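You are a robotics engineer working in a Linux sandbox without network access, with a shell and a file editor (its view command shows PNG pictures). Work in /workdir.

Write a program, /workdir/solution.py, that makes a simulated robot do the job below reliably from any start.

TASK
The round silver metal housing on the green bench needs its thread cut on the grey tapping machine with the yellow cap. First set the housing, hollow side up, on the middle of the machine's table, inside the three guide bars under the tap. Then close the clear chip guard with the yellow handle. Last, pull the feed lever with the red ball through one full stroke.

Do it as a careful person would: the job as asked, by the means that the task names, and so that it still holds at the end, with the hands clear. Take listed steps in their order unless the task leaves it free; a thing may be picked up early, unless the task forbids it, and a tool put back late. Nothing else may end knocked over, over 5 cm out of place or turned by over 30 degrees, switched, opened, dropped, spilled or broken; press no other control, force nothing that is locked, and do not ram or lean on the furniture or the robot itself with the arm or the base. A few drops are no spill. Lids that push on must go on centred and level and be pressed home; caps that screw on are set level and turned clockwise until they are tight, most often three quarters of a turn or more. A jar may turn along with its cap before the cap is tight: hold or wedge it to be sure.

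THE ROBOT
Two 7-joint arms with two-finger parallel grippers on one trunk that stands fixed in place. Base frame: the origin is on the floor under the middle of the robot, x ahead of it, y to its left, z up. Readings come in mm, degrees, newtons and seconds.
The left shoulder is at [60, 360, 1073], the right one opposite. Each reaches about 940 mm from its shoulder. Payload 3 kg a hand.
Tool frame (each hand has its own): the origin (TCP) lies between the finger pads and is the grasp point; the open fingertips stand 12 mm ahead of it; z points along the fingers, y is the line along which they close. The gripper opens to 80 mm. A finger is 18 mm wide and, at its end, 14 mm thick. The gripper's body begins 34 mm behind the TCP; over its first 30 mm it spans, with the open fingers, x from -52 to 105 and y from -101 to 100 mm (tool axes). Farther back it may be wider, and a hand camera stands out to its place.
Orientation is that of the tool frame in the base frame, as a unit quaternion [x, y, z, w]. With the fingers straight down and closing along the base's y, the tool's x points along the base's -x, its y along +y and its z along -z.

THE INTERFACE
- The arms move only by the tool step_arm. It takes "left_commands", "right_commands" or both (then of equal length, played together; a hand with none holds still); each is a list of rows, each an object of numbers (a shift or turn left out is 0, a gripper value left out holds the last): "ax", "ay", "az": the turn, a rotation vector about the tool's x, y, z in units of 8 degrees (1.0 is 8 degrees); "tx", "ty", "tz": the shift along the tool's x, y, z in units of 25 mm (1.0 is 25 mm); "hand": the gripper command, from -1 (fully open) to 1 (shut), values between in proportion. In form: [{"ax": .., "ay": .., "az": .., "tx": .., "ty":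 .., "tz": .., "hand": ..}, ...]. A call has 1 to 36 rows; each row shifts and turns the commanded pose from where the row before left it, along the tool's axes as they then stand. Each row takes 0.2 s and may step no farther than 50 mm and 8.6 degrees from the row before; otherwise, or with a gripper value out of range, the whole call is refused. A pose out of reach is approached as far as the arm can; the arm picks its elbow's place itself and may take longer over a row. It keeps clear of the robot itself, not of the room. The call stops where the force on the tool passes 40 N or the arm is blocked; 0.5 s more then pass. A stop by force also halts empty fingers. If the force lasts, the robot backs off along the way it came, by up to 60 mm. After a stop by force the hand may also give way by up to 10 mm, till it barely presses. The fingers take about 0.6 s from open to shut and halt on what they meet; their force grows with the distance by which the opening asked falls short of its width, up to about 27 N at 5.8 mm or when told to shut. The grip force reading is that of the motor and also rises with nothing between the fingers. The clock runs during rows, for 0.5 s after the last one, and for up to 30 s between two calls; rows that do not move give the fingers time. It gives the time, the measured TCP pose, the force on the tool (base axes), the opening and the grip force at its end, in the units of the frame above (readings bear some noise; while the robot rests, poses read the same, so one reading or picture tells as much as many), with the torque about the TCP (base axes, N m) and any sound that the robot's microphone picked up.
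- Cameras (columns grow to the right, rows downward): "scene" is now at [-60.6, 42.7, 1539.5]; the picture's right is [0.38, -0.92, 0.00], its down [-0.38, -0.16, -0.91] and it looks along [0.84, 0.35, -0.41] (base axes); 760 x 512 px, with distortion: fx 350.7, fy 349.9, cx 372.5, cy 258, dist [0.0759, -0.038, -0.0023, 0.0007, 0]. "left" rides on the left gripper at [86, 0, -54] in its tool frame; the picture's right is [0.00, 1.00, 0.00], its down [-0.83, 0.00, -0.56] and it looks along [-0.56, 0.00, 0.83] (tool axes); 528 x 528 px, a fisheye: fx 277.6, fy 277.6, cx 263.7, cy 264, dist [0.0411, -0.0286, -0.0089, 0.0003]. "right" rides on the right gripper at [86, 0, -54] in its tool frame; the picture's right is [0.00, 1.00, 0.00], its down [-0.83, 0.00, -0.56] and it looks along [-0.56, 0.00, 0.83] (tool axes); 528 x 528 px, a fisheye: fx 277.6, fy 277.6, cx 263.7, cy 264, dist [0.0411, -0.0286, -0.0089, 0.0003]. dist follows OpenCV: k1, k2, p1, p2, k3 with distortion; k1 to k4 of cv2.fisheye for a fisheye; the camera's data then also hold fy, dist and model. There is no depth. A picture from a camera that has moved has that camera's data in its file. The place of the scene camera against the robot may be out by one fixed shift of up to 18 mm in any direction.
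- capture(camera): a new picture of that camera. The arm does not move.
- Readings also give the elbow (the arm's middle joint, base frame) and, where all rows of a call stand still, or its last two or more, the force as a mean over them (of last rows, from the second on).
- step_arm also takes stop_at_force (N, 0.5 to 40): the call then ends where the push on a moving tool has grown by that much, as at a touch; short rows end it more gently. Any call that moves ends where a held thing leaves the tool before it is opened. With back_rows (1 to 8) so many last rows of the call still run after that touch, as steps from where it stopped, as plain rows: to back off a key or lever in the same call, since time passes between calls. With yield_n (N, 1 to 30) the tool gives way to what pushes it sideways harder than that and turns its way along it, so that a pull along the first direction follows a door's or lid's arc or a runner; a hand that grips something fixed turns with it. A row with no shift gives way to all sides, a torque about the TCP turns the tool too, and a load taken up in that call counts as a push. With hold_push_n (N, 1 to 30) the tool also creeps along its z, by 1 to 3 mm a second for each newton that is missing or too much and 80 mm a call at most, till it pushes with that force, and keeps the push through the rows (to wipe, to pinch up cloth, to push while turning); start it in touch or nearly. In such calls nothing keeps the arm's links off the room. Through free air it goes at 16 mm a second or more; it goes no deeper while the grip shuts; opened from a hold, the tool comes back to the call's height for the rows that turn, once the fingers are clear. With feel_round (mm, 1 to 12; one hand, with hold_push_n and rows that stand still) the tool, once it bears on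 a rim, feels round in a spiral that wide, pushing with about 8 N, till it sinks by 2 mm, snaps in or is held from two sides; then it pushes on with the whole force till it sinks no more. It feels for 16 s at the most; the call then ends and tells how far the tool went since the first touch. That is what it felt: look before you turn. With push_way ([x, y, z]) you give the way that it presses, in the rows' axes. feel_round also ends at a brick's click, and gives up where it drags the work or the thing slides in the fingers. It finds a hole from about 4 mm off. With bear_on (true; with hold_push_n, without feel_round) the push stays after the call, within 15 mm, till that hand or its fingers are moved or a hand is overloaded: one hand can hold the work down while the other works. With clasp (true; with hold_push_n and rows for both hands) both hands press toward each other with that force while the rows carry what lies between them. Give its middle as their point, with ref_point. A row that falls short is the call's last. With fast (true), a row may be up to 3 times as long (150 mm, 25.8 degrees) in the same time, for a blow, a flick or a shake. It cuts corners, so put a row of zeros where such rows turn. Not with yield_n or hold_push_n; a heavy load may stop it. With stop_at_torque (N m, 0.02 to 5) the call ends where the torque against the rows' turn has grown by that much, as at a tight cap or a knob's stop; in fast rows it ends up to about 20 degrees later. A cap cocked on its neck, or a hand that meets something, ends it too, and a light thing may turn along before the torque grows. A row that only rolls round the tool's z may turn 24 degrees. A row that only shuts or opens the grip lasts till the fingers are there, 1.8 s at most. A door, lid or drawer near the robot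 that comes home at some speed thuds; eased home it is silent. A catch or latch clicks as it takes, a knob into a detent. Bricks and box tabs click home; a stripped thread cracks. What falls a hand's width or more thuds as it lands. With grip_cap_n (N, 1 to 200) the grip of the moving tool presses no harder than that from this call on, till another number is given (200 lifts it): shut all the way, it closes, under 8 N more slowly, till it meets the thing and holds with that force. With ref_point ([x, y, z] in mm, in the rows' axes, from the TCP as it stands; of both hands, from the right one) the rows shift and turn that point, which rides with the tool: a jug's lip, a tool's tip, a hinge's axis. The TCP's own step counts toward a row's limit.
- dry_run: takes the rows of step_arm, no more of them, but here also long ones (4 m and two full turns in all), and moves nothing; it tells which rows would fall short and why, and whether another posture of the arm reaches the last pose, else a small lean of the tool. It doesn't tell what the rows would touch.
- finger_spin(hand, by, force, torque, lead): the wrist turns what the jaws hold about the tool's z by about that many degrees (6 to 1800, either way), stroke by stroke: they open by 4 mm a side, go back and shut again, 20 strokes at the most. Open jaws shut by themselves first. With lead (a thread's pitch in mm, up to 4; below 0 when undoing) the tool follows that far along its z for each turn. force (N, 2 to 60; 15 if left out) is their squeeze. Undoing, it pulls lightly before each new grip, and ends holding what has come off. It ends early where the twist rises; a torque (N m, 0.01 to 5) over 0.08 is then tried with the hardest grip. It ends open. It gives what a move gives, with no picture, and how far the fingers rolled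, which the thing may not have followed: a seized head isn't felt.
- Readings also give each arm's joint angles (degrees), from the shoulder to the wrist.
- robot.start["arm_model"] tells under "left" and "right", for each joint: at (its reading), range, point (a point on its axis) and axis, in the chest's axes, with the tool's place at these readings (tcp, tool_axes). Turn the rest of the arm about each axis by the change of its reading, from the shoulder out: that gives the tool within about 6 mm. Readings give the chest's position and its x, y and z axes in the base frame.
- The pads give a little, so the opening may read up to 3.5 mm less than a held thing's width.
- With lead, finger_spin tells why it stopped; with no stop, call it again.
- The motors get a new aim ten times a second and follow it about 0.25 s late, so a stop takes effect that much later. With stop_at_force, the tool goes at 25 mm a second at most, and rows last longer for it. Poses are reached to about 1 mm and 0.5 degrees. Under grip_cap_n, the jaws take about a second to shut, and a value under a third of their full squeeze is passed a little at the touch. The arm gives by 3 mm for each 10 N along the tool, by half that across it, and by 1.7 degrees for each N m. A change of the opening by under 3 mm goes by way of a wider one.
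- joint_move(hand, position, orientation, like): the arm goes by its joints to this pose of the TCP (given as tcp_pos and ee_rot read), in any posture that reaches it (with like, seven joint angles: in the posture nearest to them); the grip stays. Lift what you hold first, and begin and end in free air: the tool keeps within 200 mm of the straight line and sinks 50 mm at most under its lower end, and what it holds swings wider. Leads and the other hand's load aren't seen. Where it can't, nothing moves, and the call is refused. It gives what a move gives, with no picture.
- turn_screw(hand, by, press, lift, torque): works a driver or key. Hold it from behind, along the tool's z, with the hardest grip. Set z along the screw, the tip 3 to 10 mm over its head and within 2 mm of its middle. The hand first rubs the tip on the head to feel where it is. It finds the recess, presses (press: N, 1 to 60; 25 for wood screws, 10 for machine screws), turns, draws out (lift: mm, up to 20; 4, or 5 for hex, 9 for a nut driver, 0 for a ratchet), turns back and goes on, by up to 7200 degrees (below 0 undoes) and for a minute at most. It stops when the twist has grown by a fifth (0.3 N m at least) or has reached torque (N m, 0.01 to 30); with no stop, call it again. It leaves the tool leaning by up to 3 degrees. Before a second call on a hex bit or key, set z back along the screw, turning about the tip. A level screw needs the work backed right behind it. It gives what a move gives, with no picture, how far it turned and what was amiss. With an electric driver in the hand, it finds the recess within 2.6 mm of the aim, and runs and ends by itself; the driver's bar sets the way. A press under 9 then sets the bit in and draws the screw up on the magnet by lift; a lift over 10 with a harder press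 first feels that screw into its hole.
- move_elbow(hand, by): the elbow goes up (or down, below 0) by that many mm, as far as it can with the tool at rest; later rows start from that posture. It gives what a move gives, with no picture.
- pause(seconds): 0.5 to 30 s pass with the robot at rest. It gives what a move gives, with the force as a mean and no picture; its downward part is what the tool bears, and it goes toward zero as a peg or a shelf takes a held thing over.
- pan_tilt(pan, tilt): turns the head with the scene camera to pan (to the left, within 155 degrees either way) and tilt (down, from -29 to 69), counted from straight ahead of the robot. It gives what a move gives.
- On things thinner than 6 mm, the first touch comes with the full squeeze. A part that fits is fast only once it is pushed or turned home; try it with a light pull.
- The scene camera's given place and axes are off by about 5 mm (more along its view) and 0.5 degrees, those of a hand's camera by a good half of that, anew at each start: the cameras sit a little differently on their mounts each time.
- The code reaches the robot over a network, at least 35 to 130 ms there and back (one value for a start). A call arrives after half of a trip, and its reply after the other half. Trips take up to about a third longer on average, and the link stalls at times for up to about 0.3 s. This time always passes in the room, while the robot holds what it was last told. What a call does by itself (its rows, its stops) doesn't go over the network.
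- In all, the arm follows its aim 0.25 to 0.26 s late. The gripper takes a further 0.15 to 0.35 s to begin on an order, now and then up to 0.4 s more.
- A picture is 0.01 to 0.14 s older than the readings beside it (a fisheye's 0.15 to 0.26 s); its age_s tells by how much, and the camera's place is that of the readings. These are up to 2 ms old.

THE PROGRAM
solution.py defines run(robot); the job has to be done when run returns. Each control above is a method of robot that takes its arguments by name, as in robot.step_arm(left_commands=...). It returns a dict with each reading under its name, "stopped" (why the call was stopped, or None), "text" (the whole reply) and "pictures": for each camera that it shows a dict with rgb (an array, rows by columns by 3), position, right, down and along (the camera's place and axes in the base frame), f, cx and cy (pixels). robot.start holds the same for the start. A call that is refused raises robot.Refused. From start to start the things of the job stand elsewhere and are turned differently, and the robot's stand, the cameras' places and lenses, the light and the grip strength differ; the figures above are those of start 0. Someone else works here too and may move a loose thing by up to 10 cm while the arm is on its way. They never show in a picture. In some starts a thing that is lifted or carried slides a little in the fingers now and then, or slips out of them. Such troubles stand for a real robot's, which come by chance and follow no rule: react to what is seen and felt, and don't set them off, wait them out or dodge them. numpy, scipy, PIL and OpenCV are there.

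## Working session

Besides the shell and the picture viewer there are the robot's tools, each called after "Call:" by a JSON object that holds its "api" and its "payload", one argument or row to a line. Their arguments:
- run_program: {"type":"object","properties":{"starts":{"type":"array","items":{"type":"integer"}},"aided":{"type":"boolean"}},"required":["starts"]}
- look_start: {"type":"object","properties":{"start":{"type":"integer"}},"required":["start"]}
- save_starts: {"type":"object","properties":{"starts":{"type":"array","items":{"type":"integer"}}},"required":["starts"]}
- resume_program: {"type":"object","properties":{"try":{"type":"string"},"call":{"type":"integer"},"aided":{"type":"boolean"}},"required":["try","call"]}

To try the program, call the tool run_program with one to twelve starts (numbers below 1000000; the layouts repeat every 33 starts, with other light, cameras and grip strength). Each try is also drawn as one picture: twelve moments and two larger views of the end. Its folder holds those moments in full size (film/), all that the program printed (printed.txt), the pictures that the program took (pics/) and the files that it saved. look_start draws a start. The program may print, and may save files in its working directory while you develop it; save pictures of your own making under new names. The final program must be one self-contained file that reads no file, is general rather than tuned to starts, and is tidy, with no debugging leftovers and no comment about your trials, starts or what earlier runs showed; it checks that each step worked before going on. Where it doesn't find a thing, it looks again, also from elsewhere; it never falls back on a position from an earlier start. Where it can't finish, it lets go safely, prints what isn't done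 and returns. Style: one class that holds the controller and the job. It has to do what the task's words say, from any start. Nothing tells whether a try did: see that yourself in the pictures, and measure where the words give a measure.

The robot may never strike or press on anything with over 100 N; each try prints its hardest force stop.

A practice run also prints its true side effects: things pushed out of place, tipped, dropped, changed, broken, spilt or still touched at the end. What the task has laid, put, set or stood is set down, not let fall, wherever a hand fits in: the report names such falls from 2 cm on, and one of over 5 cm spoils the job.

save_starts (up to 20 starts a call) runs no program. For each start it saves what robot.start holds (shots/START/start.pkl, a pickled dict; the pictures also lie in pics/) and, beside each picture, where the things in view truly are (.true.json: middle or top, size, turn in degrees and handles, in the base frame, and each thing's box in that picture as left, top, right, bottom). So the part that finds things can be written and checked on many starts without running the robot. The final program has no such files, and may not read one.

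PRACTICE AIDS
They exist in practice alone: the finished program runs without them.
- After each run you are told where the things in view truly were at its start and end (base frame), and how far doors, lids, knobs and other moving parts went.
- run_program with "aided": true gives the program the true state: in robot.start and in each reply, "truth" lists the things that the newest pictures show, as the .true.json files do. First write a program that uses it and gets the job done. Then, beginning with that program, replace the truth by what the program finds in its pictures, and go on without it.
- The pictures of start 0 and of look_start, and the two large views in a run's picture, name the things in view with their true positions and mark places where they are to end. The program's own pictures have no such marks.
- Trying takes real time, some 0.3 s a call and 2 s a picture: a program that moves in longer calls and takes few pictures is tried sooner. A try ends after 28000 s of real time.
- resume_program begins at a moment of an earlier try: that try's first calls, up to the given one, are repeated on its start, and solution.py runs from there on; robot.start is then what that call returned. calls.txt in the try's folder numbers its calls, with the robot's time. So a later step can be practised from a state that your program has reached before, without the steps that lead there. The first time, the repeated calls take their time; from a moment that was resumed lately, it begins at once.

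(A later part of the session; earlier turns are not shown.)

```bash
cd /workdir; ls; ls dev src runs 2>/dev/null; wc -l src/*.py; cat src/a_head.py
```

```text
dev
pics
runs
shots
solution.py
src
start0
dev:
D.npy
all.sh
build.py
cam.py
coils.pkl
data.py
f1.txt
f2.txt
fake.py
kin.py
kin2.py
lib0.py
load.py
panel.py
sol.py
t_bar.py
t_coil.py
t_fing.py
t_fing2.py
t_gate.py
t_hand.py
t_mount.py
t_ring.py
t_scene.py
t_vis.py
tab.py
wrap.py
x_fold.py
x_stroke.py

runs:
002_start4
003_start4
004_start4
005_start4
006_start4
007_start16
007_start37
007_start4
008_start37
009_start1
010_start1
011_start1
012_start0
012_start16
012_start2
012_start3
012_start4
012_start7
013_start1
014_start2

src:
a_head.py
b_plan.py
c_eye.py
d_job.py
  260 src/a_head.py
  247 src/b_plan.py
  311 src/c_eye.py
  424 src/d_job.py
 1242 total
"""Cut the housing's thread: set it on the tapping machine, shut the guard, pull the lever.

Lengths are in mm and angles in degrees. Poses are 4 x 4 matrices. Most of the job is laid
out in the machine's frame: its origin is the middle of the table's top, x points to the
machine's front, y to the right of someone who faces it, and z up.
"""
import itertools

import cv2
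import numpy as np
from scipy.spatial.transform import Rotation, Slerp

HANDS = {"left": 1, "right": -1}
PARKED_POSTURE = (-100.0, 57.0, 148.0, 102.0, -33.0, 128.0, -139.0)  # high, beside the trunk
ELBOW_RISES = (100, 190, 10)  # heights of the elbow over the shoulder to work with, the best first
STRETCHED = 33.0  # the elbow's angle with the arm all but straight
FOLDED = 156.0  # and with the wrist about to meet the shoulder
STIFFNESS = 7.0  # of the arm, in newtons for each mm

# The bench and the machine.
TABLE_HEIGHT = 835.0
BENCH = -35.0
TABLE_FRONT = 100.0
GUARD_HINGE = np.array([62.0, 0.0, 230.0])
GUARD_OPEN = 100.0
HANDLE = np.array([31.7, 0.0, -84.8])  # the handle's bar, from the hinge of the shut guard
HANDLE_RADIUS = 6.0
LEVER_PIVOT = np.array([-30.0, 70.0, 285.0])
BALL = np.array([54.9, 0.0, 204.7])  # from the pivot, with the lever at rest
BALL_RADIUS = 18.0
STROKE = np.linspace(0, 96, 17)  # the tap meets the housing a little short of the end
FREE_STROKE = 84.0
PRESSES = (11, 15, 19)  # newtons on the ball at the stroke's end, try by try
ON_LAMP = np.array([30.0, -136.0, 316.0])
OK_LAMP = np.array([30.0, -81.0, 316.0])

# Upright blocks: x from, x to, y from, y to, z from, z to, radius of the upright edges.
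BENCH_TOP = (-450, 405, -1500, 1500, -80, BENCH, 0)
TABLE = (-260, TABLE_FRONT, -110, 110, BENCH, 0, 22)
LEVER = (-45, 42, 52, 88, 270, 502, 15)
FIXTURES = (
    (-4, 4, -4, 4, 95, 130, 4),  # tap
    (-21, 21, -21, 21, 128, 240, 21),  # chuck and quill
    (-220, 52, -57, 57, 235, 365, 15),  # head
    (-125, 60, -60, 60, 362, 416, 40),  # cap
    (-220, -120, -50, 50, 0, 540, 50),  # column and motor
    (-60, 50, -268, -57, 236, 362, 0),  # control box
    (-450, 190, -1000, -378, BENCH, 420, 0),  # oven
    (-450, 172, 405, 850, BENCH, 400, 0),  # blow-off cabinet
)
GUARD = (  # from the hinge of the shut guard
    (-3, 3, -58, 58, -127, 4, 0),
    (0, 38, -45, 45, -91, -79, 0),
)
# Patches by which the machine is known from afar: colour, weight, and two corners.
PATCHES = (
    ("yellow", 2, (-105, -42, 415), (40, 42, 415)),  # cap
    ("yellow", 1, (58, -35, 374), (58, 35, 405)),
    ("yellow", -1, (58, -35, 345), (58, 35, 352)),
    ("red", 1, (23, 62, 475), (23, 78, 491)),  # ball
    ("red", 1, (30, -258, 349), (30, -70, 349)),  # control box
    ("black", 1, (30, -255, 248), (30, -70, 285)),
    ("green", -2, (-40, -100, 0), (95, 100, 0)),  # table
    ("green", -1, (105, -85, -25), (105, 85, -25)),
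    ("green", 1, (122, -90, BENCH), (122, 90, BENCH)),  # the bench round it
    ("green", 1, (-20, 128, 0), (80, 128, 0)),
    ("green", 1, (-20, -128, 0), (80, -128, 0)),
)
CELL = 4  # of a plan view of the bench
COIL_RADIUS = 50.0
COIL_HEIGHT = 62.0

# The housing. Its place is the middle of its rim.
HOUSING_RADIUS = 55.0
HOUSING_HEIGHT = 40.0
# Its edges: radius, height and number of points.
RINGS = ((54, 0, 40), (49.2, 0, 36), (27, -3.7, 24), (20.4, -3.7, 20), (2.4, -20, 8))
LUG_REACH = 60.0
WALL_RADIUS = 49.5  # where the fingers close on the wall
WALL_OPENING = 24.0
GRIP_DEPTH = 5.0  # of the TCP under the rim
LIFT = 15.0
PUSH_OPENING = 44.0
PUSH_HEIGHT = 27.0
PUSH_REACH = 62.0  # from the TCP to the middle of the housing that it pushes
CENTRED = 3.5
ATTEMPTS = 14

# The hand's camera in the tool frame.
CAMERA = np.array([86.0, 0.0, -54.0])
CAMERA_AXIS = np.array([-0.56, 0.0, 0.83])
# The outline of a fully open finger as that camera sees it: y and z on the tool's plane x = 9.
FINGER_EDGES = (((49.2, -5), (49.2, 9)), ((54.2, -5), (54.2, 9)), ((39, 9.4), (54, 9.4)),
                ((48.2, -5.9), (39.3, -14.6)), ((56, -6), (66.4, -22)), ((39.3, -15), (45, -26.5)))

# Balls that cover the hand and wrist: x, y, z in the tool frame, and radius.
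HAND_BALLS = np.array(
    [(0, y, -55, 22) for y in np.linspace(-80, 80, 7)]
    + [(0, y, -86, 30) for y in np.linspace(-72, 72, 5)]
    + [(-34, 0, -70, 20), (94, 0, -66, 21), (58, 0, -88, 12), (0, 62, -128, 30)]
    + [(0, 0, z, 48) for z in (-135, -170, -205, -240)], float)
# Balls that cover the forearm: up from the wrist, along the wrist's axis, and radius.
FOREARM_BALLS = np.array(
    [(0, 0, 55), (0, 45, 52), (0, 82, 48), (75, 88, 36), (150, 70, 40), (230, 0, 60),
     (310, 0, 68)], float)


class Unfinished(Exception):
    """The job cannot go on."""


class TappingJob:
    """The controller of the two arms, their eyes, and the job itself."""

    def __init__(self, robot):
        self.robot = robot
        self.readings = dict(robot.start)
        self.aims = {hand: self.measured_pose(hand) for hand in HANDS}
        self.random = np.random.default_rng(0)
        self.hand = None
        self.parked = True
        self.mounts = {}
        self.machine = np.eye(4)
        self.housing = None
        self.lugs = None
        self.grip = None
        self.coils = []
        self.guard = GUARD_OPEN

    # ------------------------------------------------------------------ geometry

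    @staticmethod
    def pose(position=(0, 0, 0), axis="z", angle=0.0):
        """A pose at a position, turned about one axis."""
        pose = np.eye(4)
        i, j = {"y": (2, 0), "z": (0, 1)}[axis]
        cos, sin = np.cos(np.radians(angle)), np.sin(np.radians(angle))
        pose[i, i], pose[i, j], pose[j, i], pose[j, j] = cos, -sin, sin, cos
        pose[:3, 3] = position
        return pose

    @staticmethod
    def carried(pose, points):
        """Points of a pose's own frame, in the frame that the pose is given in."""
        return np.asarray(points) @ pose[:3, :3].T + pose[:3, 3]

    def tool(self, position, heading, tilt):
        """A tool pose with its camera on top and its fingers closing along a level line.

        At heading 0 it faces the machine; the tilt is counted from straight down.
        """
        return self.pose(position, "z", heading + 180) @ self.pose(axis="y", angle=-tilt) \
            @ np.diag([1.0, -1.0, -1.0, 1.0])

    @staticmethod
    def heading(tool):
        return np.degrees(np.arctan2(-tool[0, 1], tool[1, 1]))

    def backed(self, pose, distance):
        """The tool pose drawn back along its fingers."""
        return pose @ self.pose((0, 0, -distance))

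    def handle_at(self, angle):
        return self.carried(self.pose(GUARD_HINGE, "y", -angle), HANDLE)

    def ball_at(self, angle):
        return self.carried(self.pose(LEVER_PIVOT, "y", angle), BALL)

    @staticmethod
    def leg(start, end):
        """The shift and the rotation vector (in the start's axes) between poses."""
        turn = np.swapaxes(start[..., :3, :3], -1, -2) @ end[..., :3, :3]
        return end[..., :3, 3] - start[..., :3, 3], Rotation.from_matrix(turn).as_rotvec()

    # ------------------------------------------------------------------ controller

    def call(self, control, **arguments):
        """Use a control of the robot and keep its readings."""
        reply = getattr(self.robot, control)(**arguments)
        self.readings.update(reply)
        return reply

    def reading(self, name):
        return np.array(self.readings[f"{self.hand}_{name}"], float)

    def measured_pose(self, hand):
        pose = self.pose(self.readings[f"{hand}_tcp_pos"])
        pose[:3, :3] = Rotation.from_quat(self.readings[f"{hand}_ee_rot"]).as_matrix()
        return pose

    def here(self):
        """The working hand's measured pose in the machine's frame."""
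        return np.linalg.inv(self.machine) @ self.measured_pose(self.hand)

    def force(self):
        """The force on the working hand at rest, in the machine's frame."""
        self.call("pause", seconds=0.5)
        return self.machine[:3, :3].T @ self.reading("ft_force")

    def play(self, rows, **options):
        """Play rows on the working hand; tell whether they all ran."""
        for first in range(0, len(rows), 36):
            commands = {f"{self.hand}_commands": rows[first:first + 36]}
            if self.call("step_arm", **commands, **options)["stopped"]:
                self.call("pause", seconds=0.5)
                self.aims[self.hand] = self.measured_pose(self.hand)
                return False
        return True

    def move(self, *poses, pace=25.0, touch=None):
        """Go straight through poses of the machine's frame; tell whether the hand got there.

        The pace is in mm a row. With touch, the move ends at a push of so many newtons.
        """
        rows, aim = [], self.aims[self.hand]
        for goal in self.machine @ np.array(poses):
            shift, turn = self.leg(aim, goal)
            count = int(max(np.linalg.norm(shift) / pace,
                            np.degrees(np.linalg.norm(turn)) / np.clip(pace / 4, 1.5, 6))) + 1
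            axes, step = aim[:3, :3], Rotation.from_rotvec(turn / count).as_matrix()
            for _ in range(count):
                row = np.concatenate([np.degrees(turn) / 8, axes.T @ shift / 25]) / count
                rows.append(dict(zip(("ax", "ay", "az", "tx", "ty", "tz"), row.tolist())))
                axes = axes @ step
            aim = goal
        rest = [{"tz": 0.0}]
        if not self.play(rows + rest, **({"stop_at_force": touch} if touch else {})):
            return False
        reached = self.measured_pose(self.hand)
        shift, turn = self.leg(reached, aim)
        miss, twist = np.linalg.norm(shift), np.degrees(np.linalg.norm(turn))
        loaded = np.linalg.norm(self.reading("ft_force")) > 8
        self.aims[self.hand] = aim if loaded or miss < 3.5 and twist < 1.5 else reached
        return miss < 12 and twist < 4

    def set_fingers(self, opening):
        """Open the fingers to a width, or shut them with 0; give the width they came to."""
        for _ in range(3):
            ran = self.play([{"hand": 1 - opening / 40}] + [{"tz": 0.0}] * 2)
            if ran and (opening == 0 or abs(self.reading("grip_width") - opening) < 3):
                break
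        return float(self.reading("grip_width"))

    def picture(self, camera):
        """A picture taken at rest, with its camera's data in the base frame."""
        self.call("pause", seconds=0.5)
        picture = dict(self.call("capture", camera=camera)["pictures"][camera])
        if camera in self.mounts:
            picture["position"] = self.carried(self.measured_pose(camera), self.mounts[camera])
        return picture

    def swing(self, hand, posture):
        """Bring an arm to a posture by its joints."""
        pose = self.arm(hand, np.array([posture]))[0][0]
        self.call("joint_move", hand=hand, position=pose[:3, 3].tolist(),
                  orientation=Rotation.from_matrix(pose[:3, :3]).as_quat().tolist(),
                  like=[float(angle) for angle in posture])
        self.aims[hand] = self.measured_pose(hand)
        if np.linalg.norm((self.aims[hand] - pose)[:3, 3]) > 30:
            raise Unfinished(f"the {hand} arm was held up as it swung round")
```

```bash
cd /workdir; cat src/b_plan.py
```

```text
    # ------------------------------------------------------------------ planning

    def arm(self, hand, angles):
        """For rows of joint angles: the tool's pose, and a point and an axis of each joint."""
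        model = self.robot.start["arm_model"][hand]
        turn = np.tile(np.array(self.readings["chest axes"], float).T, (len(angles), 1, 1))
        shift = np.tile(np.array(self.readings["chest position"], float), (len(angles), 1))
        changes = np.radians(angles - model["at"]).T[..., None, None]
        points, axes = [], []
        for point, axis, change in zip(np.array(model["point"]), np.array(model["axis"]), changes):
            points.append(turn @ point + shift)
            axes.append(turn @ axis)
            cross = np.cross(np.eye(3), axis / np.linalg.norm(axis))
            turn = turn @ (np.eye(3) + np.sin(change) * cross
                           + (1 - np.cos(change)) * (cross @ cross))
            shift = points[-1] - turn @ point
        tool = np.tile(np.eye(4), (len(angles), 1, 1))
        tool[:, :3, :3] = turn @ np.array(model["tool_axes"]).T
        tool[:, :3, 3] = turn @ np.array(model["tcp"]) + shift
        return tool, np.stack(points, 1), np.stack(axes, 1)

    @staticmethod
    def offsets(points, blocks):
        """How far points lie beside, and over or under, each of some upright blocks."""
        blocks = np.array(blocks, np.float32)
        low, high, radius = blocks[:, 0:6:2], blocks[:, 1:6:2], blocks[:, 6]
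        x, y, z = (np.abs(points[..., i, None].astype(np.float32) - (low + high)[:, i] / 2)
                   - (high - low)[:, i] / 2 for i in range(3))
        return np.hypot(np.maximum(x + radius, 0), np.maximum(y + radius, 0)) - radius, z

    def distance(self, points, blocks):
        beside, over = self.offsets(points, blocks)
        return np.hypot(np.maximum(beside, 0), np.maximum(over, 0)).min(-1)

    def coil_blocks(self):
        r = COIL_RADIUS + 6
        return [(x - r, x + r, y - r, y + r, BENCH, BENCH + COIL_HEIGHT, r) for x, y in self.coils]

    def clearance(self, hand, tool, points, axes, guard, handled):
        """The least distance between the arm, in each of its postures, and the room."""
        side = HANDS[hand]
        fingers = [(0, y * s, z, 11) for y, z in ((19, 2), (34, -22)) for s in (1, -1)]
        own = np.vstack([HAND_BALLS, fingers]) * (1, side, 1, 1)
        upward = axes[:, 4] * side
        forearm = (points[:, None, 5] + FOREARM_BALLS[:, 0, None] * upward[:, None]
                   - FOREARM_BALLS[:, 1, None] * side * axes[:, None, 5])
        centres = np.concatenate([
            forearm, own[:, :3] @ np.swapaxes(tool[:, :3, :3], 1, 2) + tool[:, None, :3, 3]], 1)
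        centres = self.carried(np.linalg.inv(self.machine), centres)
        radii = np.concatenate([FOREARM_BALLS[:, 2], own[:, 3]])
        blocks = list(FIXTURES) + self.coil_blocks() + ([] if handled == "lever" else [LEVER])
        room = np.minimum(self.distance(centres, blocks),
                          self.distance(centres, (BENCH_TOP, TABLE)) + 10)
        others = {"guard": self.distance(
            self.carried(np.linalg.inv(self.pose(GUARD_HINGE, "y", -guard)), centres), GUARD)}
        if handled is None and self.housing is not None:
            x, y, z = self.housing[:3, 3]
            r = LUG_REACH
            others["housing"] = self.distance(centres, [(x - r, x + r, y - r, y + r, BENCH, z, r)])
        for name, apart in others.items():
            if name == handled:
                apart = apart + np.where(np.arange(len(radii)) >= len(radii) - 4, 100, 8)
            room = np.minimum(room, apart)
        return (room - radii).min(1)

    def rehearse(self, hand, angles, routes, handled=None, guards=None):
        """Follow routes of poses with the arm's model, each from a posture of its own.

        Gives each route's margin and the posture that it ends in. A margin is the clearance in
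        mm, less where the arm falls short, is stretched or folded, comes near a joint's end or
        swings its elbow over the shoulder; over 0 the route can be taken. Handled names what
        the fingers may touch, and guards the guard's angle at each pose.
        """
        routes = self.machine @ np.asarray(routes)
        low, high = np.array(self.robot.start["arm_model"][hand]["range"]).T
        tool, points, axes = self.arm(hand, angles)
        start, margin = tool, np.full(len(routes), 30.0)
        guards = [self.guard] * routes.shape[1] if guards is None else guards
        for index, guard in enumerate(guards):
            shift, turn = self.leg(start, routes[:, index])
            count = int(max(np.linalg.norm(shift, axis=1).max() / 25,
                            np.linalg.norm(turn, axis=1).max() / 0.12)) + 1
            for step in range(1, count + 1):
                goal = start.copy()
                goal[:, :3, 3] += shift * step / count
                goal[:, :3, :3] = start[:, :3, :3] @ Rotation.from_rotvec(
                    turn * step / count).as_matrix()
                for _ in range(4 if step == count else 2):
                    angles = np.clip(angles + self.joint_step(tool, points, axes, goal), low, high)
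                    tool, points, axes = self.arm(hand, angles)
                miss, twist = (np.linalg.norm(part, axis=1) for part in self.leg(tool, goal))
                shown = guard + (guards[max(index - 1, 0)] - guard) * (1 - step / count)
                margin = np.minimum.reduce([
                    margin, self.clearance(hand, tool, points, axes, shown, handled),
                    np.maximum(40 - 12 * (miss + 200 * twist), -200),
                    4 + 2 * np.minimum(angles - low, high - angles).min(1),
                    2 * angles[:, 1], angles[:, 3] - STRETCHED, 2 * (FOLDED - angles[:, 3])])
            start = routes[:, index]
        return margin, angles

    @staticmethod
    def joint_step(tool, points, axes, goal):
        """The least change of the joints that takes the tool to a nearby pose."""
        jacobian = np.concatenate([np.cross(axes, tool[:, None, :3, 3] - points) / 300, axes], 2)
        turn = goal[:, :3, :3] @ np.swapaxes(tool[:, :3, :3], 1, 2)
        error = np.concatenate([(goal - tool)[:, :3, 3] / 300,
                                Rotation.from_matrix(turn).as_rotvec()], 1)
        square = np.swapaxes(jacobian, 1, 2) @ jacobian + 3e-4 * np.eye(6)
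        change = np.degrees(jacobian @ np.linalg.solve(square, error[..., None]))[..., 0]
        return change / np.maximum(np.abs(change).max(1, keepdims=True) / 15, 1)

    def shoulder(self, hand):
        return self.carried(np.linalg.inv(self.machine), np.add(
            self.robot.start["arm_model"][hand]["point"][0], self.readings["chest position"]))

    def bearing(self, hand, point):
        """The heading that points from a shoulder to a point of the machine's frame."""
        x, y, _ = self.shoulder(hand) - point
        return np.degrees(np.arctan2(y, x))

    def swing_room(self, hand, postures):
        """The clearance of an arm that goes by its joints between postures and the parked one."""
        path = np.linspace(postures, np.tile(PARKED_POSTURE, (len(postures), 1)), 16)
        room = self.clearance(hand, *self.arm(hand, path.reshape(-1, 7)), self.guard, None)
        return room.reshape(16, len(postures)).min(0)

    def open_spots(self, hand, places):
        """Tool poses in the open space before the machine, facing away from the shoulder."""
        return np.array([self.tool(place, self.bearing(hand, np.subtract(place, (200, 0, 0))), 35)
                         for place in places])

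    def gates(self, hand, goal):
        """Postures with the elbow out from which a parked arm sets off for a goal, with costs."""
        seeds = np.array(list(itertools.product(
            (340, 280, 400), (0, -130, 130, -260, 260), (300, 440),
            (-85, -50, -15), (45, 75), (75, 105), [120], [-75], [65], [-115])), float)
        spots = self.machine @ self.open_spots(hand, seeds[:, :3] + (0, goal[1, 3], 0))
        low, high = np.array(self.robot.start["arm_model"][hand]["range"]).T
        angles = seeds[:, 3:]
        for _ in range(20):
            tool, points, axes = self.arm(hand, angles)
            angles = np.clip(angles + self.joint_step(tool, points, axes, spots), low + 6, high - 6)
        good = (np.abs(tool - spots).max((1, 2)) < 0.1) & (angles[:, 1] > 20) \
            & (angles[:, 3] < FOLDED - 10)
        good[good] = self.swing_room(hand, angles[good]) > 45
        if not good.any():
            return [], []
        rise = (points[good, 3] - points[good, 0])[:, 2]
        detour = np.abs(seeds[good, :3] - (350, 0, 300)).sum(1) / 4
        chosen = [np.argmin(np.abs(rise - wanted) + detour) for wanted in ELBOW_RISES]
        return angles[good][chosen], 2 * np.arange(len(chosen))

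    def approaches(self, hand, start, goal):
        """Ways between poses, each with a cost: straight, or round by the space before the bench."""
        ways = [([start, start, start, goal], 0.0)]
        middle = (start[1, 3] + goal[1, 3]) / 2
        for x, aside, tilt in itertools.product((200, 260, 320), (-130, 0, 130), (15, 40)):
            heading = self.bearing(hand, np.array([x - 200, middle + aside, 0]))
            corners = [self.tool((x, middle + aside, max(end[2, 3], 90)), heading, tilt)
                       for end in (start, goal)]
            drawn_back = self.pose((np.clip(170 - start[0, 3], 0, 70), 0, 0)) @ start
            ways.append(([drawn_back] + corners + [goal], 4 + abs(aside) / 100))
        return ways

    def plan(self, hand, routes, costs, **scene):
        """The best of some routes: its worth and index, the way to it and that way's first posture.

        The worth is None where no route can be taken.
        """
        routes, costs = np.asarray(routes), np.asarray(costs, float)
        if self.parked or hand != self.hand:
            starts, extras = self.gates(hand, routes[costs.argmin(), 0])
            if not len(starts):
                return None, 0, None, None
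        else:
            starts, extras = np.array([self.reading("joint angles")]), [0]
        _, postures = self.rehearse(hand, starts[[0] * len(routes)], routes[:, :1])
        margin = self.rehearse(hand, postures, routes, **scene)[0]
        ranked = np.argsort(costs - np.where(margin > 2, margin, margin - 100))
        poses = np.linalg.inv(self.machine) @ self.arm(hand, starts)[0]
        options = [(index, way, start, cost + extra + costs[index])
                   for index in np.concatenate([ranked[:3], ranked[3:30:4]])
                   for start, pose, extra in zip(starts, poses, extras)
                   for way, cost in self.approaches(hand, pose, routes[index, 0])]
        indices, ways, starts, costs = (np.array(column) for column in zip(*options))
        before, postures = self.rehearse(hand, starts, ways)
        margin = np.minimum(before + 3, self.rehearse(hand, postures, routes[indices], **scene)[0])
        best = np.argmax(np.where(margin > 2, margin - costs, margin - 1000))
        worth = margin[best] - costs[best] if margin[best] > 2 else None
        return worth, indices[best], ways[best], starts[best]

    def choose(self, options, whim, **scene):
        """The best hand and route for a task, the way there and its first posture; or None.

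        Options gives, for a hand, pairs of a route and its cost; whim adds chance to the costs.
        The working hand stays in use unless the other would do clearly better.
        """
        plans = []
        for hand in sorted(HANDS, key=lambda name: name != self.hand):
            pairs = list(options(hand))
            if not pairs or plans and plans[0][0] > 5:
                continue
            routes, costs = zip(*pairs)
            costs = costs + self.random.uniform(0, whim, len(costs))
            worth, index, way, posture = self.plan(hand, routes, costs, **scene)
            if worth is not None:
                plans.append((worth + 12 * (hand == self.hand), hand, routes[index], way, posture))
        return max(plans, key=lambda plan: plan[0])[1:] if plans else None

    def begin(self, what, options, opening=None, **scene):
        """Take a hand to the start of the best route for a task, and give that route."""
        for attempt in range(4):
            plan = self.choose(options, 10 * attempt, **scene)
            if plan is None:
                if self.parked:
                    break
                self.withdraw()
                continue
            hand, route, way, posture = plan
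            if hand != self.hand or self.parked:
                self.withdraw()
                self.hand, self.parked = hand, False
                self.swing(hand, posture)
            if self.move(*way):
                if opening is not None:
                    self.set_fingers(opening)
                return list(route)
        raise Unfinished(f"no arm has a clear way to {what}")

    def withdraw(self):
        """Take the working hand away from the machine and park it."""
        if self.parked:
            return
        start = self.here()
        places = itertools.product((280, 340, 420), (-150, 0, 150), (340, 480))
        ways, costs = (np.array(column) for column in zip(*(
            (way, cost + np.linalg.norm((spot - start)[:3, 3]) / 50)
            for spot in self.open_spots(self.hand, places)
            for way, cost in self.approaches(self.hand, start, spot))))
        margin, postures = self.rehearse(
            self.hand, np.tile(self.reading("joint angles"), (len(ways), 1)), ways)
        margin = np.minimum(margin, self.swing_room(self.hand, postures) - 50)
        best = np.argmax(np.where(margin > 0, margin - costs, margin - 1000))
        if margin[best] < -10 or not self.move(*ways[best]):
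            raise Unfinished("the arm found no clear way back from the machine")
        self.swing(self.hand, PARKED_POSTURE)
        self.parked = True
```

```bash
cd /workdir; cat src/d_job.py
```

```text
    # ------------------------------------------------------------------ looking

    def look(self, what, point, distances, tilts):
        """Bring a hand's camera to look at a point, and give its picture.

        Distances and tilts are listed with the most wanted first.
        """
        point = np.array(point, float)

        def options(hand):
            for (i, distance), (j, tilt), turn in itertools.product(
                    enumerate(distances), enumerate(tilts), (0, -20, 20, -40, 40)):
                aimed = self.tool(point, self.bearing(hand, point) / 2 + turn, tilt)
                yield [aimed @ self.pose(-CAMERA - distance * CAMERA_AXIS)], \
                    3 * (i + j) + abs(turn) / 8

        self.begin(f"a view of {what}", options)
        return self.picture(self.hand)

    def survey(self):
        """Find the machine, the coils and roughly the housing with the head's camera."""
        self.withdraw()
        first = self.readings["head pan, tilt"]
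        for pan, tilt in (first, (0, 32), (25, 32), (-25, 32), (55, 32), (-55, 32)):
            if (pan, tilt) != tuple(self.readings["head pan, tilt"]):
                self.call("pan_tilt", pan=pan, tilt=tilt)
            picture = self.picture("scene")
            if self.housing is None:
                if not self.read_machine(picture):
                    continue
                self.coils = []
                self.read_coils(picture)
            if self.spot_housing(picture):
                return
        raise Unfinished("the machine and the housing were not found")

    def find_table(self):
        """Fix the machine's frame from nearby."""
        for distances, tilts in (((350, 310, 400), (78, 70, 62, 54)),
                                 ((290, 330), (70, 80, 60, 50)), ((420, 380), (66, 58, 76))):
            picture = self.look("the table", (30, 0, 0), distances, tilts)
            if self.read_table(picture, 20):
                self.read_coils(picture)
                return
        raise Unfinished("the machine's table was not made out")

    def read_bench(self, picture):
        """Bring the table, the coils and the housing up to date; tell whether the housing showed."""
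        if self.floor_under(self.housing[:3, 3]) == 0:
            self.read_table(picture, 3)
        self.read_coils(picture)
        return self.read_housing(picture)

    def find_housing(self):
        """Fix the housing's pose from nearby, starting where it was last seen."""
        near = not self.parked and np.linalg.norm((self.here() - self.housing)[:3, 3]) < 130
        if near and self.read_bench(self.picture(self.hand)):
            return
        for distance in (210, 320, None, 260):
            if distance is None:
                self.survey()
                continue
            place = self.housing[:3, 3]
            tilts = (34, 44, 24, 54, 64) if place[0] > 170 else (66, 74, 58, 50)
            if self.read_bench(self.look("the housing", place, np.add(distance, (0, -40, 40)), tilts)):
                return
        raise Unfinished("the housing was lost from sight")

    def find_guard(self):
        """Fix the guard's angle, from where the hand is or else from farther off."""
        angle = self.read_guard(self.picture(self.hand))
        if angle is None:
            angle = self.read_guard(self.look("the guard", self.handle_at(40), (260, 300), (75, 65, 85)))
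        if angle is None:
            raise Unfinished("the guard's handle was not made out")
        self.guard = angle

    # ------------------------------------------------------------------ the housing

    def floor_under(self, place):
        """The height of what lies under the housing's middle."""
        return 0.0 if self.offsets(np.asarray(place), [TABLE])[0][0] < 0 else BENCH

    @staticmethod
    def lean(pose):
        return np.degrees(np.arccos(min(pose[2, 2], 1.0)))

    def stands_on_table(self):
        place = self.housing[:3, 3]
        return self.floor_under(place) == 0 and abs(place[2] - HOUSING_HEIGHT) < 5 \
            and self.lean(self.housing) < 3.5

    def trails(self, start):
        """Ways for the housing's rim from a place to the table, each with a cost.

        A trail lifts it a little, goes round the coils to the table's front, rises, moves
        over the table and comes down. Only where no low way is open does it pass over a coil.
        """
        low, high = BENCH + HOUSING_HEIGHT + LIFT, HOUSING_HEIGHT + LIFT - 2
        trails = []
        for (level, top, penalty), corner, gate in itertools.product(
                ((low, high, 0), (low + COIL_HEIGHT, low + COIL_HEIGHT, 25)),
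                (None, (200, start[1]), (start[0], 60), (start[0], -60), (330, 0)),
                ((185, 0), (185, 35), (185, -35), (185, 80), (185, -80), (175, 130))):
            level = max(level, start[2] + LIFT)
            top = max(top, level)
            points = np.array([(*start[:2], level), (*(corner or start[:2]), level),
                               (*gate, level), (*gate, top), (70, 0, top)])
            path = np.linspace(points[:-1], points[1:], 12).reshape(-1, 3)
            beside = self.offsets(path, self.coil_blocks() + [TABLE])[0] - LUG_REACH
            tops = np.array([BENCH + COIL_HEIGHT] * len(self.coils) + [0])
            room = np.where(path[:, 2:] - HOUSING_HEIGHT > tops + 8, 99, beside)
            if (room >= np.minimum(room[0] - 1, 4)).all():
                length = np.linalg.norm(np.diff(points, axis=0), axis=1).sum()
                trails.append((points, penalty + length / 40 + max(20 - room.min(), 0) / 2))
        return sorted(trails, key=lambda trail: trail[1])

    def carries(self, housing, grip, trail, headings):
        """Routes that take a held housing along a trail, with their costs.

        The grip is the tool's pose in the housing's frame.
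        """
        now = self.heading(housing @ grip)
        own = self.heading(grip)
        for heading, x in itertools.product(headings, (60, 78)):
            places = [*trail[:-1], (x, 0, trail[-1][2]), (x, 0, HOUSING_HEIGHT)]
            turns = [now, now] + [heading] * 4
            route = [self.pose(place, "z", turn - own) @ grip for place, turn in zip(places, turns)]
            yield route + [self.backed(route[-1], 50)], (x - 60) / 6 + abs(heading - now) / 30

    def transfers(self, hand):
        """Routes that grasp the housing's wall between two lugs and set it on the table."""
        place = self.housing[:3, 3]
        bearing = self.bearing(hand, place)
        for trail, cost in self.trails(place)[:1]:
            for side, tilt, turn in itertools.product((1, -1), (36, 28, 41), range(-70, 71, 14)):
                heading = bearing + turn
                from_lug = abs((heading + 90 * side - self.lugs + 60) % 120 - 60)
                if from_lug < 30:
                    continue
                grip = self.tool((0, side * WALL_RADIUS, -GRIP_DEPTH), 0, tilt)
                turned = self.housing @ self.pose(axis="z", angle=heading)
                grasp = turned @ grip
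                headings = self.bearing(hand, np.zeros(3)) + np.arange(-45, 46, 22.5)
                for route, more in self.carries(turned, grip, trail, headings):
                    yield [self.backed(grasp, 60), grasp] + route, \
                        cost + more + abs(tilt - 34) / 2 + max(42 - from_lug, 0) / 2

    def grasp_housing(self):
        """Grip the housing's wall; tell whether it is in the fingers."""
        hover, grasp = self.begin("the housing", self.transfers, WALL_OPENING,
                                  handled="housing")[:2]
        for distance in (30, 0):
            planned = self.housing[:3, 3]
            seen = self.read_rim(self.picture(self.hand), self.around(self.housing, 12),
                                 loose=self.lean(self.housing) > 0)
            if seen is None or np.linalg.norm(seen[:3, 3] - planned) > 12:
                self.move(hover)
                return False
            self.housing = seen
            grasp = self.pose(seen[:3, 3] - planned) @ grasp
            if not (self.move(self.backed(grasp, distance + 6), pace=5, touch=5)
                    and self.move(self.backed(grasp, distance), pace=1.5, touch=5)):
                if np.linalg.norm(self.here()[:3, 3] - grasp[:3, 3]) > 6:
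                    self.move(hover)
                    return False
        if 2 < self.set_fingers(0) < 12:
            self.grip = np.linalg.inv(self.housing) @ self.here()
            return True
        self.release()
        return False

    def follow_hold(self):
        """See how the housing hangs in the fingers; tell whether it is still in them."""
        expected = self.here() @ np.linalg.inv(self.grip)
        seen = self.read_rim(self.picture(self.hand), self.around(expected, 16, range(4, -21, -4)),
                             loose=True)
        if seen is None or self.reading("grip_width") < 1.5:
            self.housing = expected
            return False
        self.housing = seen
        self.grip = np.linalg.inv(seen) @ self.here()
        return True

    def holds_well(self):
        """Look whether the housing still hangs firmly and nearly level in the fingers."""
        return self.follow_hold() and self.grip[2, 3] < 7 - GRIP_DEPTH \
            and self.lean(self.housing) < 12

    def carry_housing(self):
        """Take the gripped housing to the table; put it down early where it slides."""
        start = self.housing[:3, 3]
        lifted = self.move(self.pose((0, 0, LIFT)) @ self.here(), pace=5)
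        if lifted and self.lean(self.housing) > 6:
            level = self.pose((*start[:2], HOUSING_HEIGHT + LIFT))
            lifted = self.move(self.pose(level[:3, 3] - start) @ self.housing @ self.grip,
                               level @ self.grip, pace=5, touch=8)
        if self.holds_well() and lifted:
            self.travel(self.housing[:3, 3] - (0, 0, LIFT))
        self.set_down()

    def travel(self, start):
        """Carry the lifted housing until it hangs over the table, or as far as that is safe."""
        headings = self.bearing(self.hand, np.zeros(3)) + np.arange(-60, 61, 10)
        options = [(route, cost + more) for trail, cost in self.trails(start)[:3]
                   for route, more in self.carries(self.housing, self.grip, trail, headings)]
        if not options:
            return
        routes, costs = zip(*options)
        postures = np.tile(self.reading("joint angles"), (len(routes), 1))
        margins = self.rehearse(self.hand, postures, routes, handled="housing")[0]
        best = np.argmax(np.where(margins > 1, margins - costs, -np.inf))
        if margins[best] <= 1:
            return
        *before, gate, raised, over, _, _ = routes[best]
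        grip = self.grip
        if self.move(*before, gate, raised, pace=15, touch=10) and self.holds_well():
            change = np.linalg.inv(grip) @ self.grip
            if self.move(raised @ change, over @ change, pace=15, touch=6):
                self.follow_hold()
            elif self.reading("grip_width") > 1.5:
                self.move(raised @ change, pace=10, touch=10)
                self.follow_hold()

    def set_down(self):
        """Lower the housing, if it is still held, until it stands; then let it go."""
        if self.reading("grip_width") > 1.5:
            place = (self.here() @ np.linalg.inv(self.grip))[:3, 3]
            drop = place[2] - HOUSING_HEIGHT - self.floor_under(place)
            start = self.here()
            if drop < 7 or self.move(self.pose((0, 0, 7 - drop)) @ start, pace=4, touch=4):
                self.move(self.pose((0, 0, -drop - 12)) @ start, pace=1, touch=4)
        self.housing = self.here() @ np.linalg.inv(self.grip)
        self.release()

    def release(self):
        """Open the fingers and draw them out of the housing."""
        if self.reading("grip_width") > 1.5:
            self.set_fingers(WALL_OPENING)
        self.grip = None
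        self.move(self.backed(self.here(), 50), pace=8, touch=8)

    def pushes(self, hand):
        """Routes on which two fingertips slide the housing in between the guide bars."""
        x, y, _ = self.housing[:3, 3]
        for heading, tilt in itertools.product((0, -10, 10, -20, 20), (56, 50, 62, 68)):
            behind = self.pose(axis="z", angle=heading)[:3, 0]
            start, end = (self.tool(np.add((*place, PUSH_HEIGHT), behind * reach), heading, tilt)
                          for place, reach in (((x, y), PUSH_REACH + 16), ((0, 0), PUSH_REACH)))
            above = self.pose(behind * 20 + (0, 0, 45))
            yield [above @ start, start, end, above @ end], abs(heading) / 3 + abs(tilt - 56) / 3

    def centre_housing(self):
        """Slide the housing to the table's middle, looking after each short push."""
        _, start, end, _ = self.begin("the housing on the table", self.pushes, PUSH_OPENING,
                                      handled="housing")
        moving = self.move(start, pace=8, touch=5)
        for _ in range(10):
            seen = self.read_rim(self.picture(self.hand), self.around(self.housing, 32))
            if seen is None:
                break
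            self.housing = seen
            way = -seen[:3, 3] * (1, 1, 0)
            if not moving or way[0] > -1.2:
                break
            way *= min(max(0.6, 6 / -way[0]), 1)
            way[1] = np.clip(way[1] * 1.3, way[0] / 2, -way[0] / 2)
            goal = self.pose(way) @ np.linalg.inv(self.machine) @ self.aims[self.hand]
            goal[0, 3] = max(goal[0, 3], end[0, 3] - 9)
            moving = self.move(goal, pace=3, touch=10)
            self.housing = self.pose(way / 2) @ seen
        back = self.pose((20, 0, 0)) @ self.here()
        self.move(back, self.pose((20, 0, 35)) @ back, pace=10)

    def load_housing(self):
        for _ in range(ATTEMPTS):
            self.find_housing()
            x, y, _ = self.housing[:3, 3]
            if self.stands_on_table() and np.hypot(x, y) < CENTRED:
                return
            if self.stands_on_table() and abs(y) < min(x, 12 + x / 8):
                self.centre_housing()
            elif self.grasp_housing():
                self.carry_housing()
        raise Unfinished("the housing did not come to stand on the table's middle")

    # ------------------------------------------------------------------ guard and lever

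    def swings(self):
        """The guard's angles on its way down, and how the shut fingers stand to its handle.

        While the guard is high the fingers' flat bears on the handle, later their tips.
        """
        flat, tips, corner = (15, 0, 0), (0, 0, -18), (24, 0, -30)
        high = np.linspace(self.guard, min(self.guard, 60), 5)
        low = np.linspace(high[-1], 8, 6)
        steps = [(high[0], (36, 0, 0))] + [(angle, flat) for angle in high] \
            + [(high[-1], (24, 0, 0)), (high[-1], corner)] if self.guard > 65 else []
        return steps + [(low[0], (0, 0, -36))] + [(angle, tips) for angle in low] \
            + [(0, tips), (0, (0, 0, -70))]

    def shut_guard(self):
        for _ in range(3):
            steps = self.swings()

            def options(_):
                for heading, tilt in itertools.product((0, -15, 15, -30, 30), (50, 44, 57, 64)):
                    yield [self.tool(self.handle_at(angle), heading, tilt) @ self.pose(offset)
                           for angle, offset in steps], abs(heading) / 4 + abs(tilt - 50) / 3

            *swing, shut, away = self.begin("the guard", options, 0, handled="guard",
                                            guards=[angle for angle, _ in steps])
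            if self.move(*swing, pace=6, touch=15):
                self.move(self.pose((-8, 0, 0)) @ shut, pace=0.8, touch=4)
                self.guard = 0.0
            else:
                away = self.backed(self.here(), 60)
            self.move(away, pace=10)
            self.find_guard()
            if self.guard < 4:
                self.guard = 0.0
                return
        raise Unfinished("the guard did not shut")

    def strokes(self, _):
        """Routes on which the gripped ball goes through the lever's stroke."""
        for heading, top, bottom, short in itertools.product(
                (0, -8, 8, -16, 16), range(35, 100, 10), range(35, 90, 13), (0, 5)):
            arc = [self.backed(self.tool(self.ball_at(angle), heading, tilt), short)
                   for angle, tilt in zip(STROKE, np.linspace(top, bottom, len(STROKE)))]
            yield [self.backed(arc[0], 55)] + arc, \
                abs(heading) / 2 + short + abs(top - 65) / 10 + abs(bottom - 55) / 10

    def stroke(self, arc, press):
        """Pull the gripped ball down until the tap bears on the housing, and lead it back.

        The hand gives way to the sides as it goes. Tells whether the lever got to its end.
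        """
        turns = Slerp(STROKE, Rotation.from_matrix(np.array(arc)[:, :3, :3]))
        short = np.linalg.norm(arc[0][:3, 3] - self.ball_at(0))
        legs = list(np.linspace(0, FREE_STROKE, 21)[1:].reshape(5, 4)) \
            + list(np.arange(FREE_STROKE + 0.7, STROKE[-1], 0.7)[:, None])
        given = self.force() / STIFFNESS
        way, pressed = [self.pose(given) @ arc[0]], False
        for angles in legs:
            poses = np.array([self.pose(self.ball_at(angle) + given) for angle in angles])
            poses[:, :3, :3] = turns(angles).as_matrix()
            poses = self.backed(poses, short)
            free = angles[-1] <= FREE_STROKE
            if not self.move(*poses, pace=8 if free else 1.5):
                break
            way += list(poses) * int(free)
            force = self.force()
            along = np.cross((0, 1, 0), self.ball_at(angles[-1]) - LEVER_PIVOT) / np.linalg.norm(BALL)
            given = given + (force - along * (force @ along)) / STIFFNESS
            pressed = -force @ along > press
            if pressed or self.reading("grip_width") < BALL_RADIUS:
                break
        if self.reading("grip_width") > BALL_RADIUS:
            self.call("pause", seconds=2)
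            self.move(*way[::-1], pace=15)
        return pressed and not free

    def thread_is_cut(self):
        """Look whether the machine's OK lamp is lit."""
        for distances in ((250, 210, 300), (340, 380, 290)):
            lit = self.read_lamp(self.look("the lamps", OK_LAMP, distances, (85, 75, 95, 65)))
            if lit is not None:
                return lit
        raise Unfinished("the machine's lamps were not made out")

    def pull_lever(self):
        for press in PRESSES:
            _, *arc = self.begin("the lever", self.strokes, 70, handled="lever")
            stroked = False
            if self.move(arc[0], pace=5, touch=6) \
                    and abs(self.set_fingers(0) - 2 * BALL_RADIUS) < 8:
                stroked = self.stroke(arc, press)
            self.set_fingers(70)
            self.move(self.backed(self.here(), 55), pace=10)
            if stroked and self.thread_is_cut():
                return
        raise Unfinished("the machine did not take a full stroke of the lever")

    # ------------------------------------------------------------------ the whole job

    def find_things(self):
        for hand in HANDS:
            self.read_mount(dict(self.robot.start["pictures"][hand]), hand)
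            self.swing(hand, PARKED_POSTURE)
            if hand not in self.mounts:
                self.read_mount(self.picture(hand), hand)
        self.survey()
        self.hand = min(HANDS, key=lambda hand: np.linalg.norm(
            self.shoulder(hand) - self.housing[:3, 3] / 4))
        self.find_table()

    def let_go(self):
        """Put down what is held and take the hand away, as far as that can be done."""
        try:
            if self.grip is not None:
                self.set_down()
            self.withdraw()
        except (Unfinished, self.robot.Refused) as trouble:
            print(f"The hand stays where it is: {trouble}.")

    def run(self):
        steps = [(self.find_things, "finding the machine and the housing"),
                 (self.load_housing, "setting the housing on the table"),
                 (self.shut_guard, "closing the guard"),
                 (self.pull_lever, "pulling the lever")]
        try:
            while steps:
                steps[0][0]()
                steps.pop(0)
            print("The housing is on the table, the guard is shut and the lever was pulled.")
        except (Unfinished, self.robot.Refused) as trouble:
            print(f"Not done: {', '.join(name for _, name in steps)} ({trouble}).")
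        self.let_go()


def run(robot):
    TappingJob(robot).run()
```

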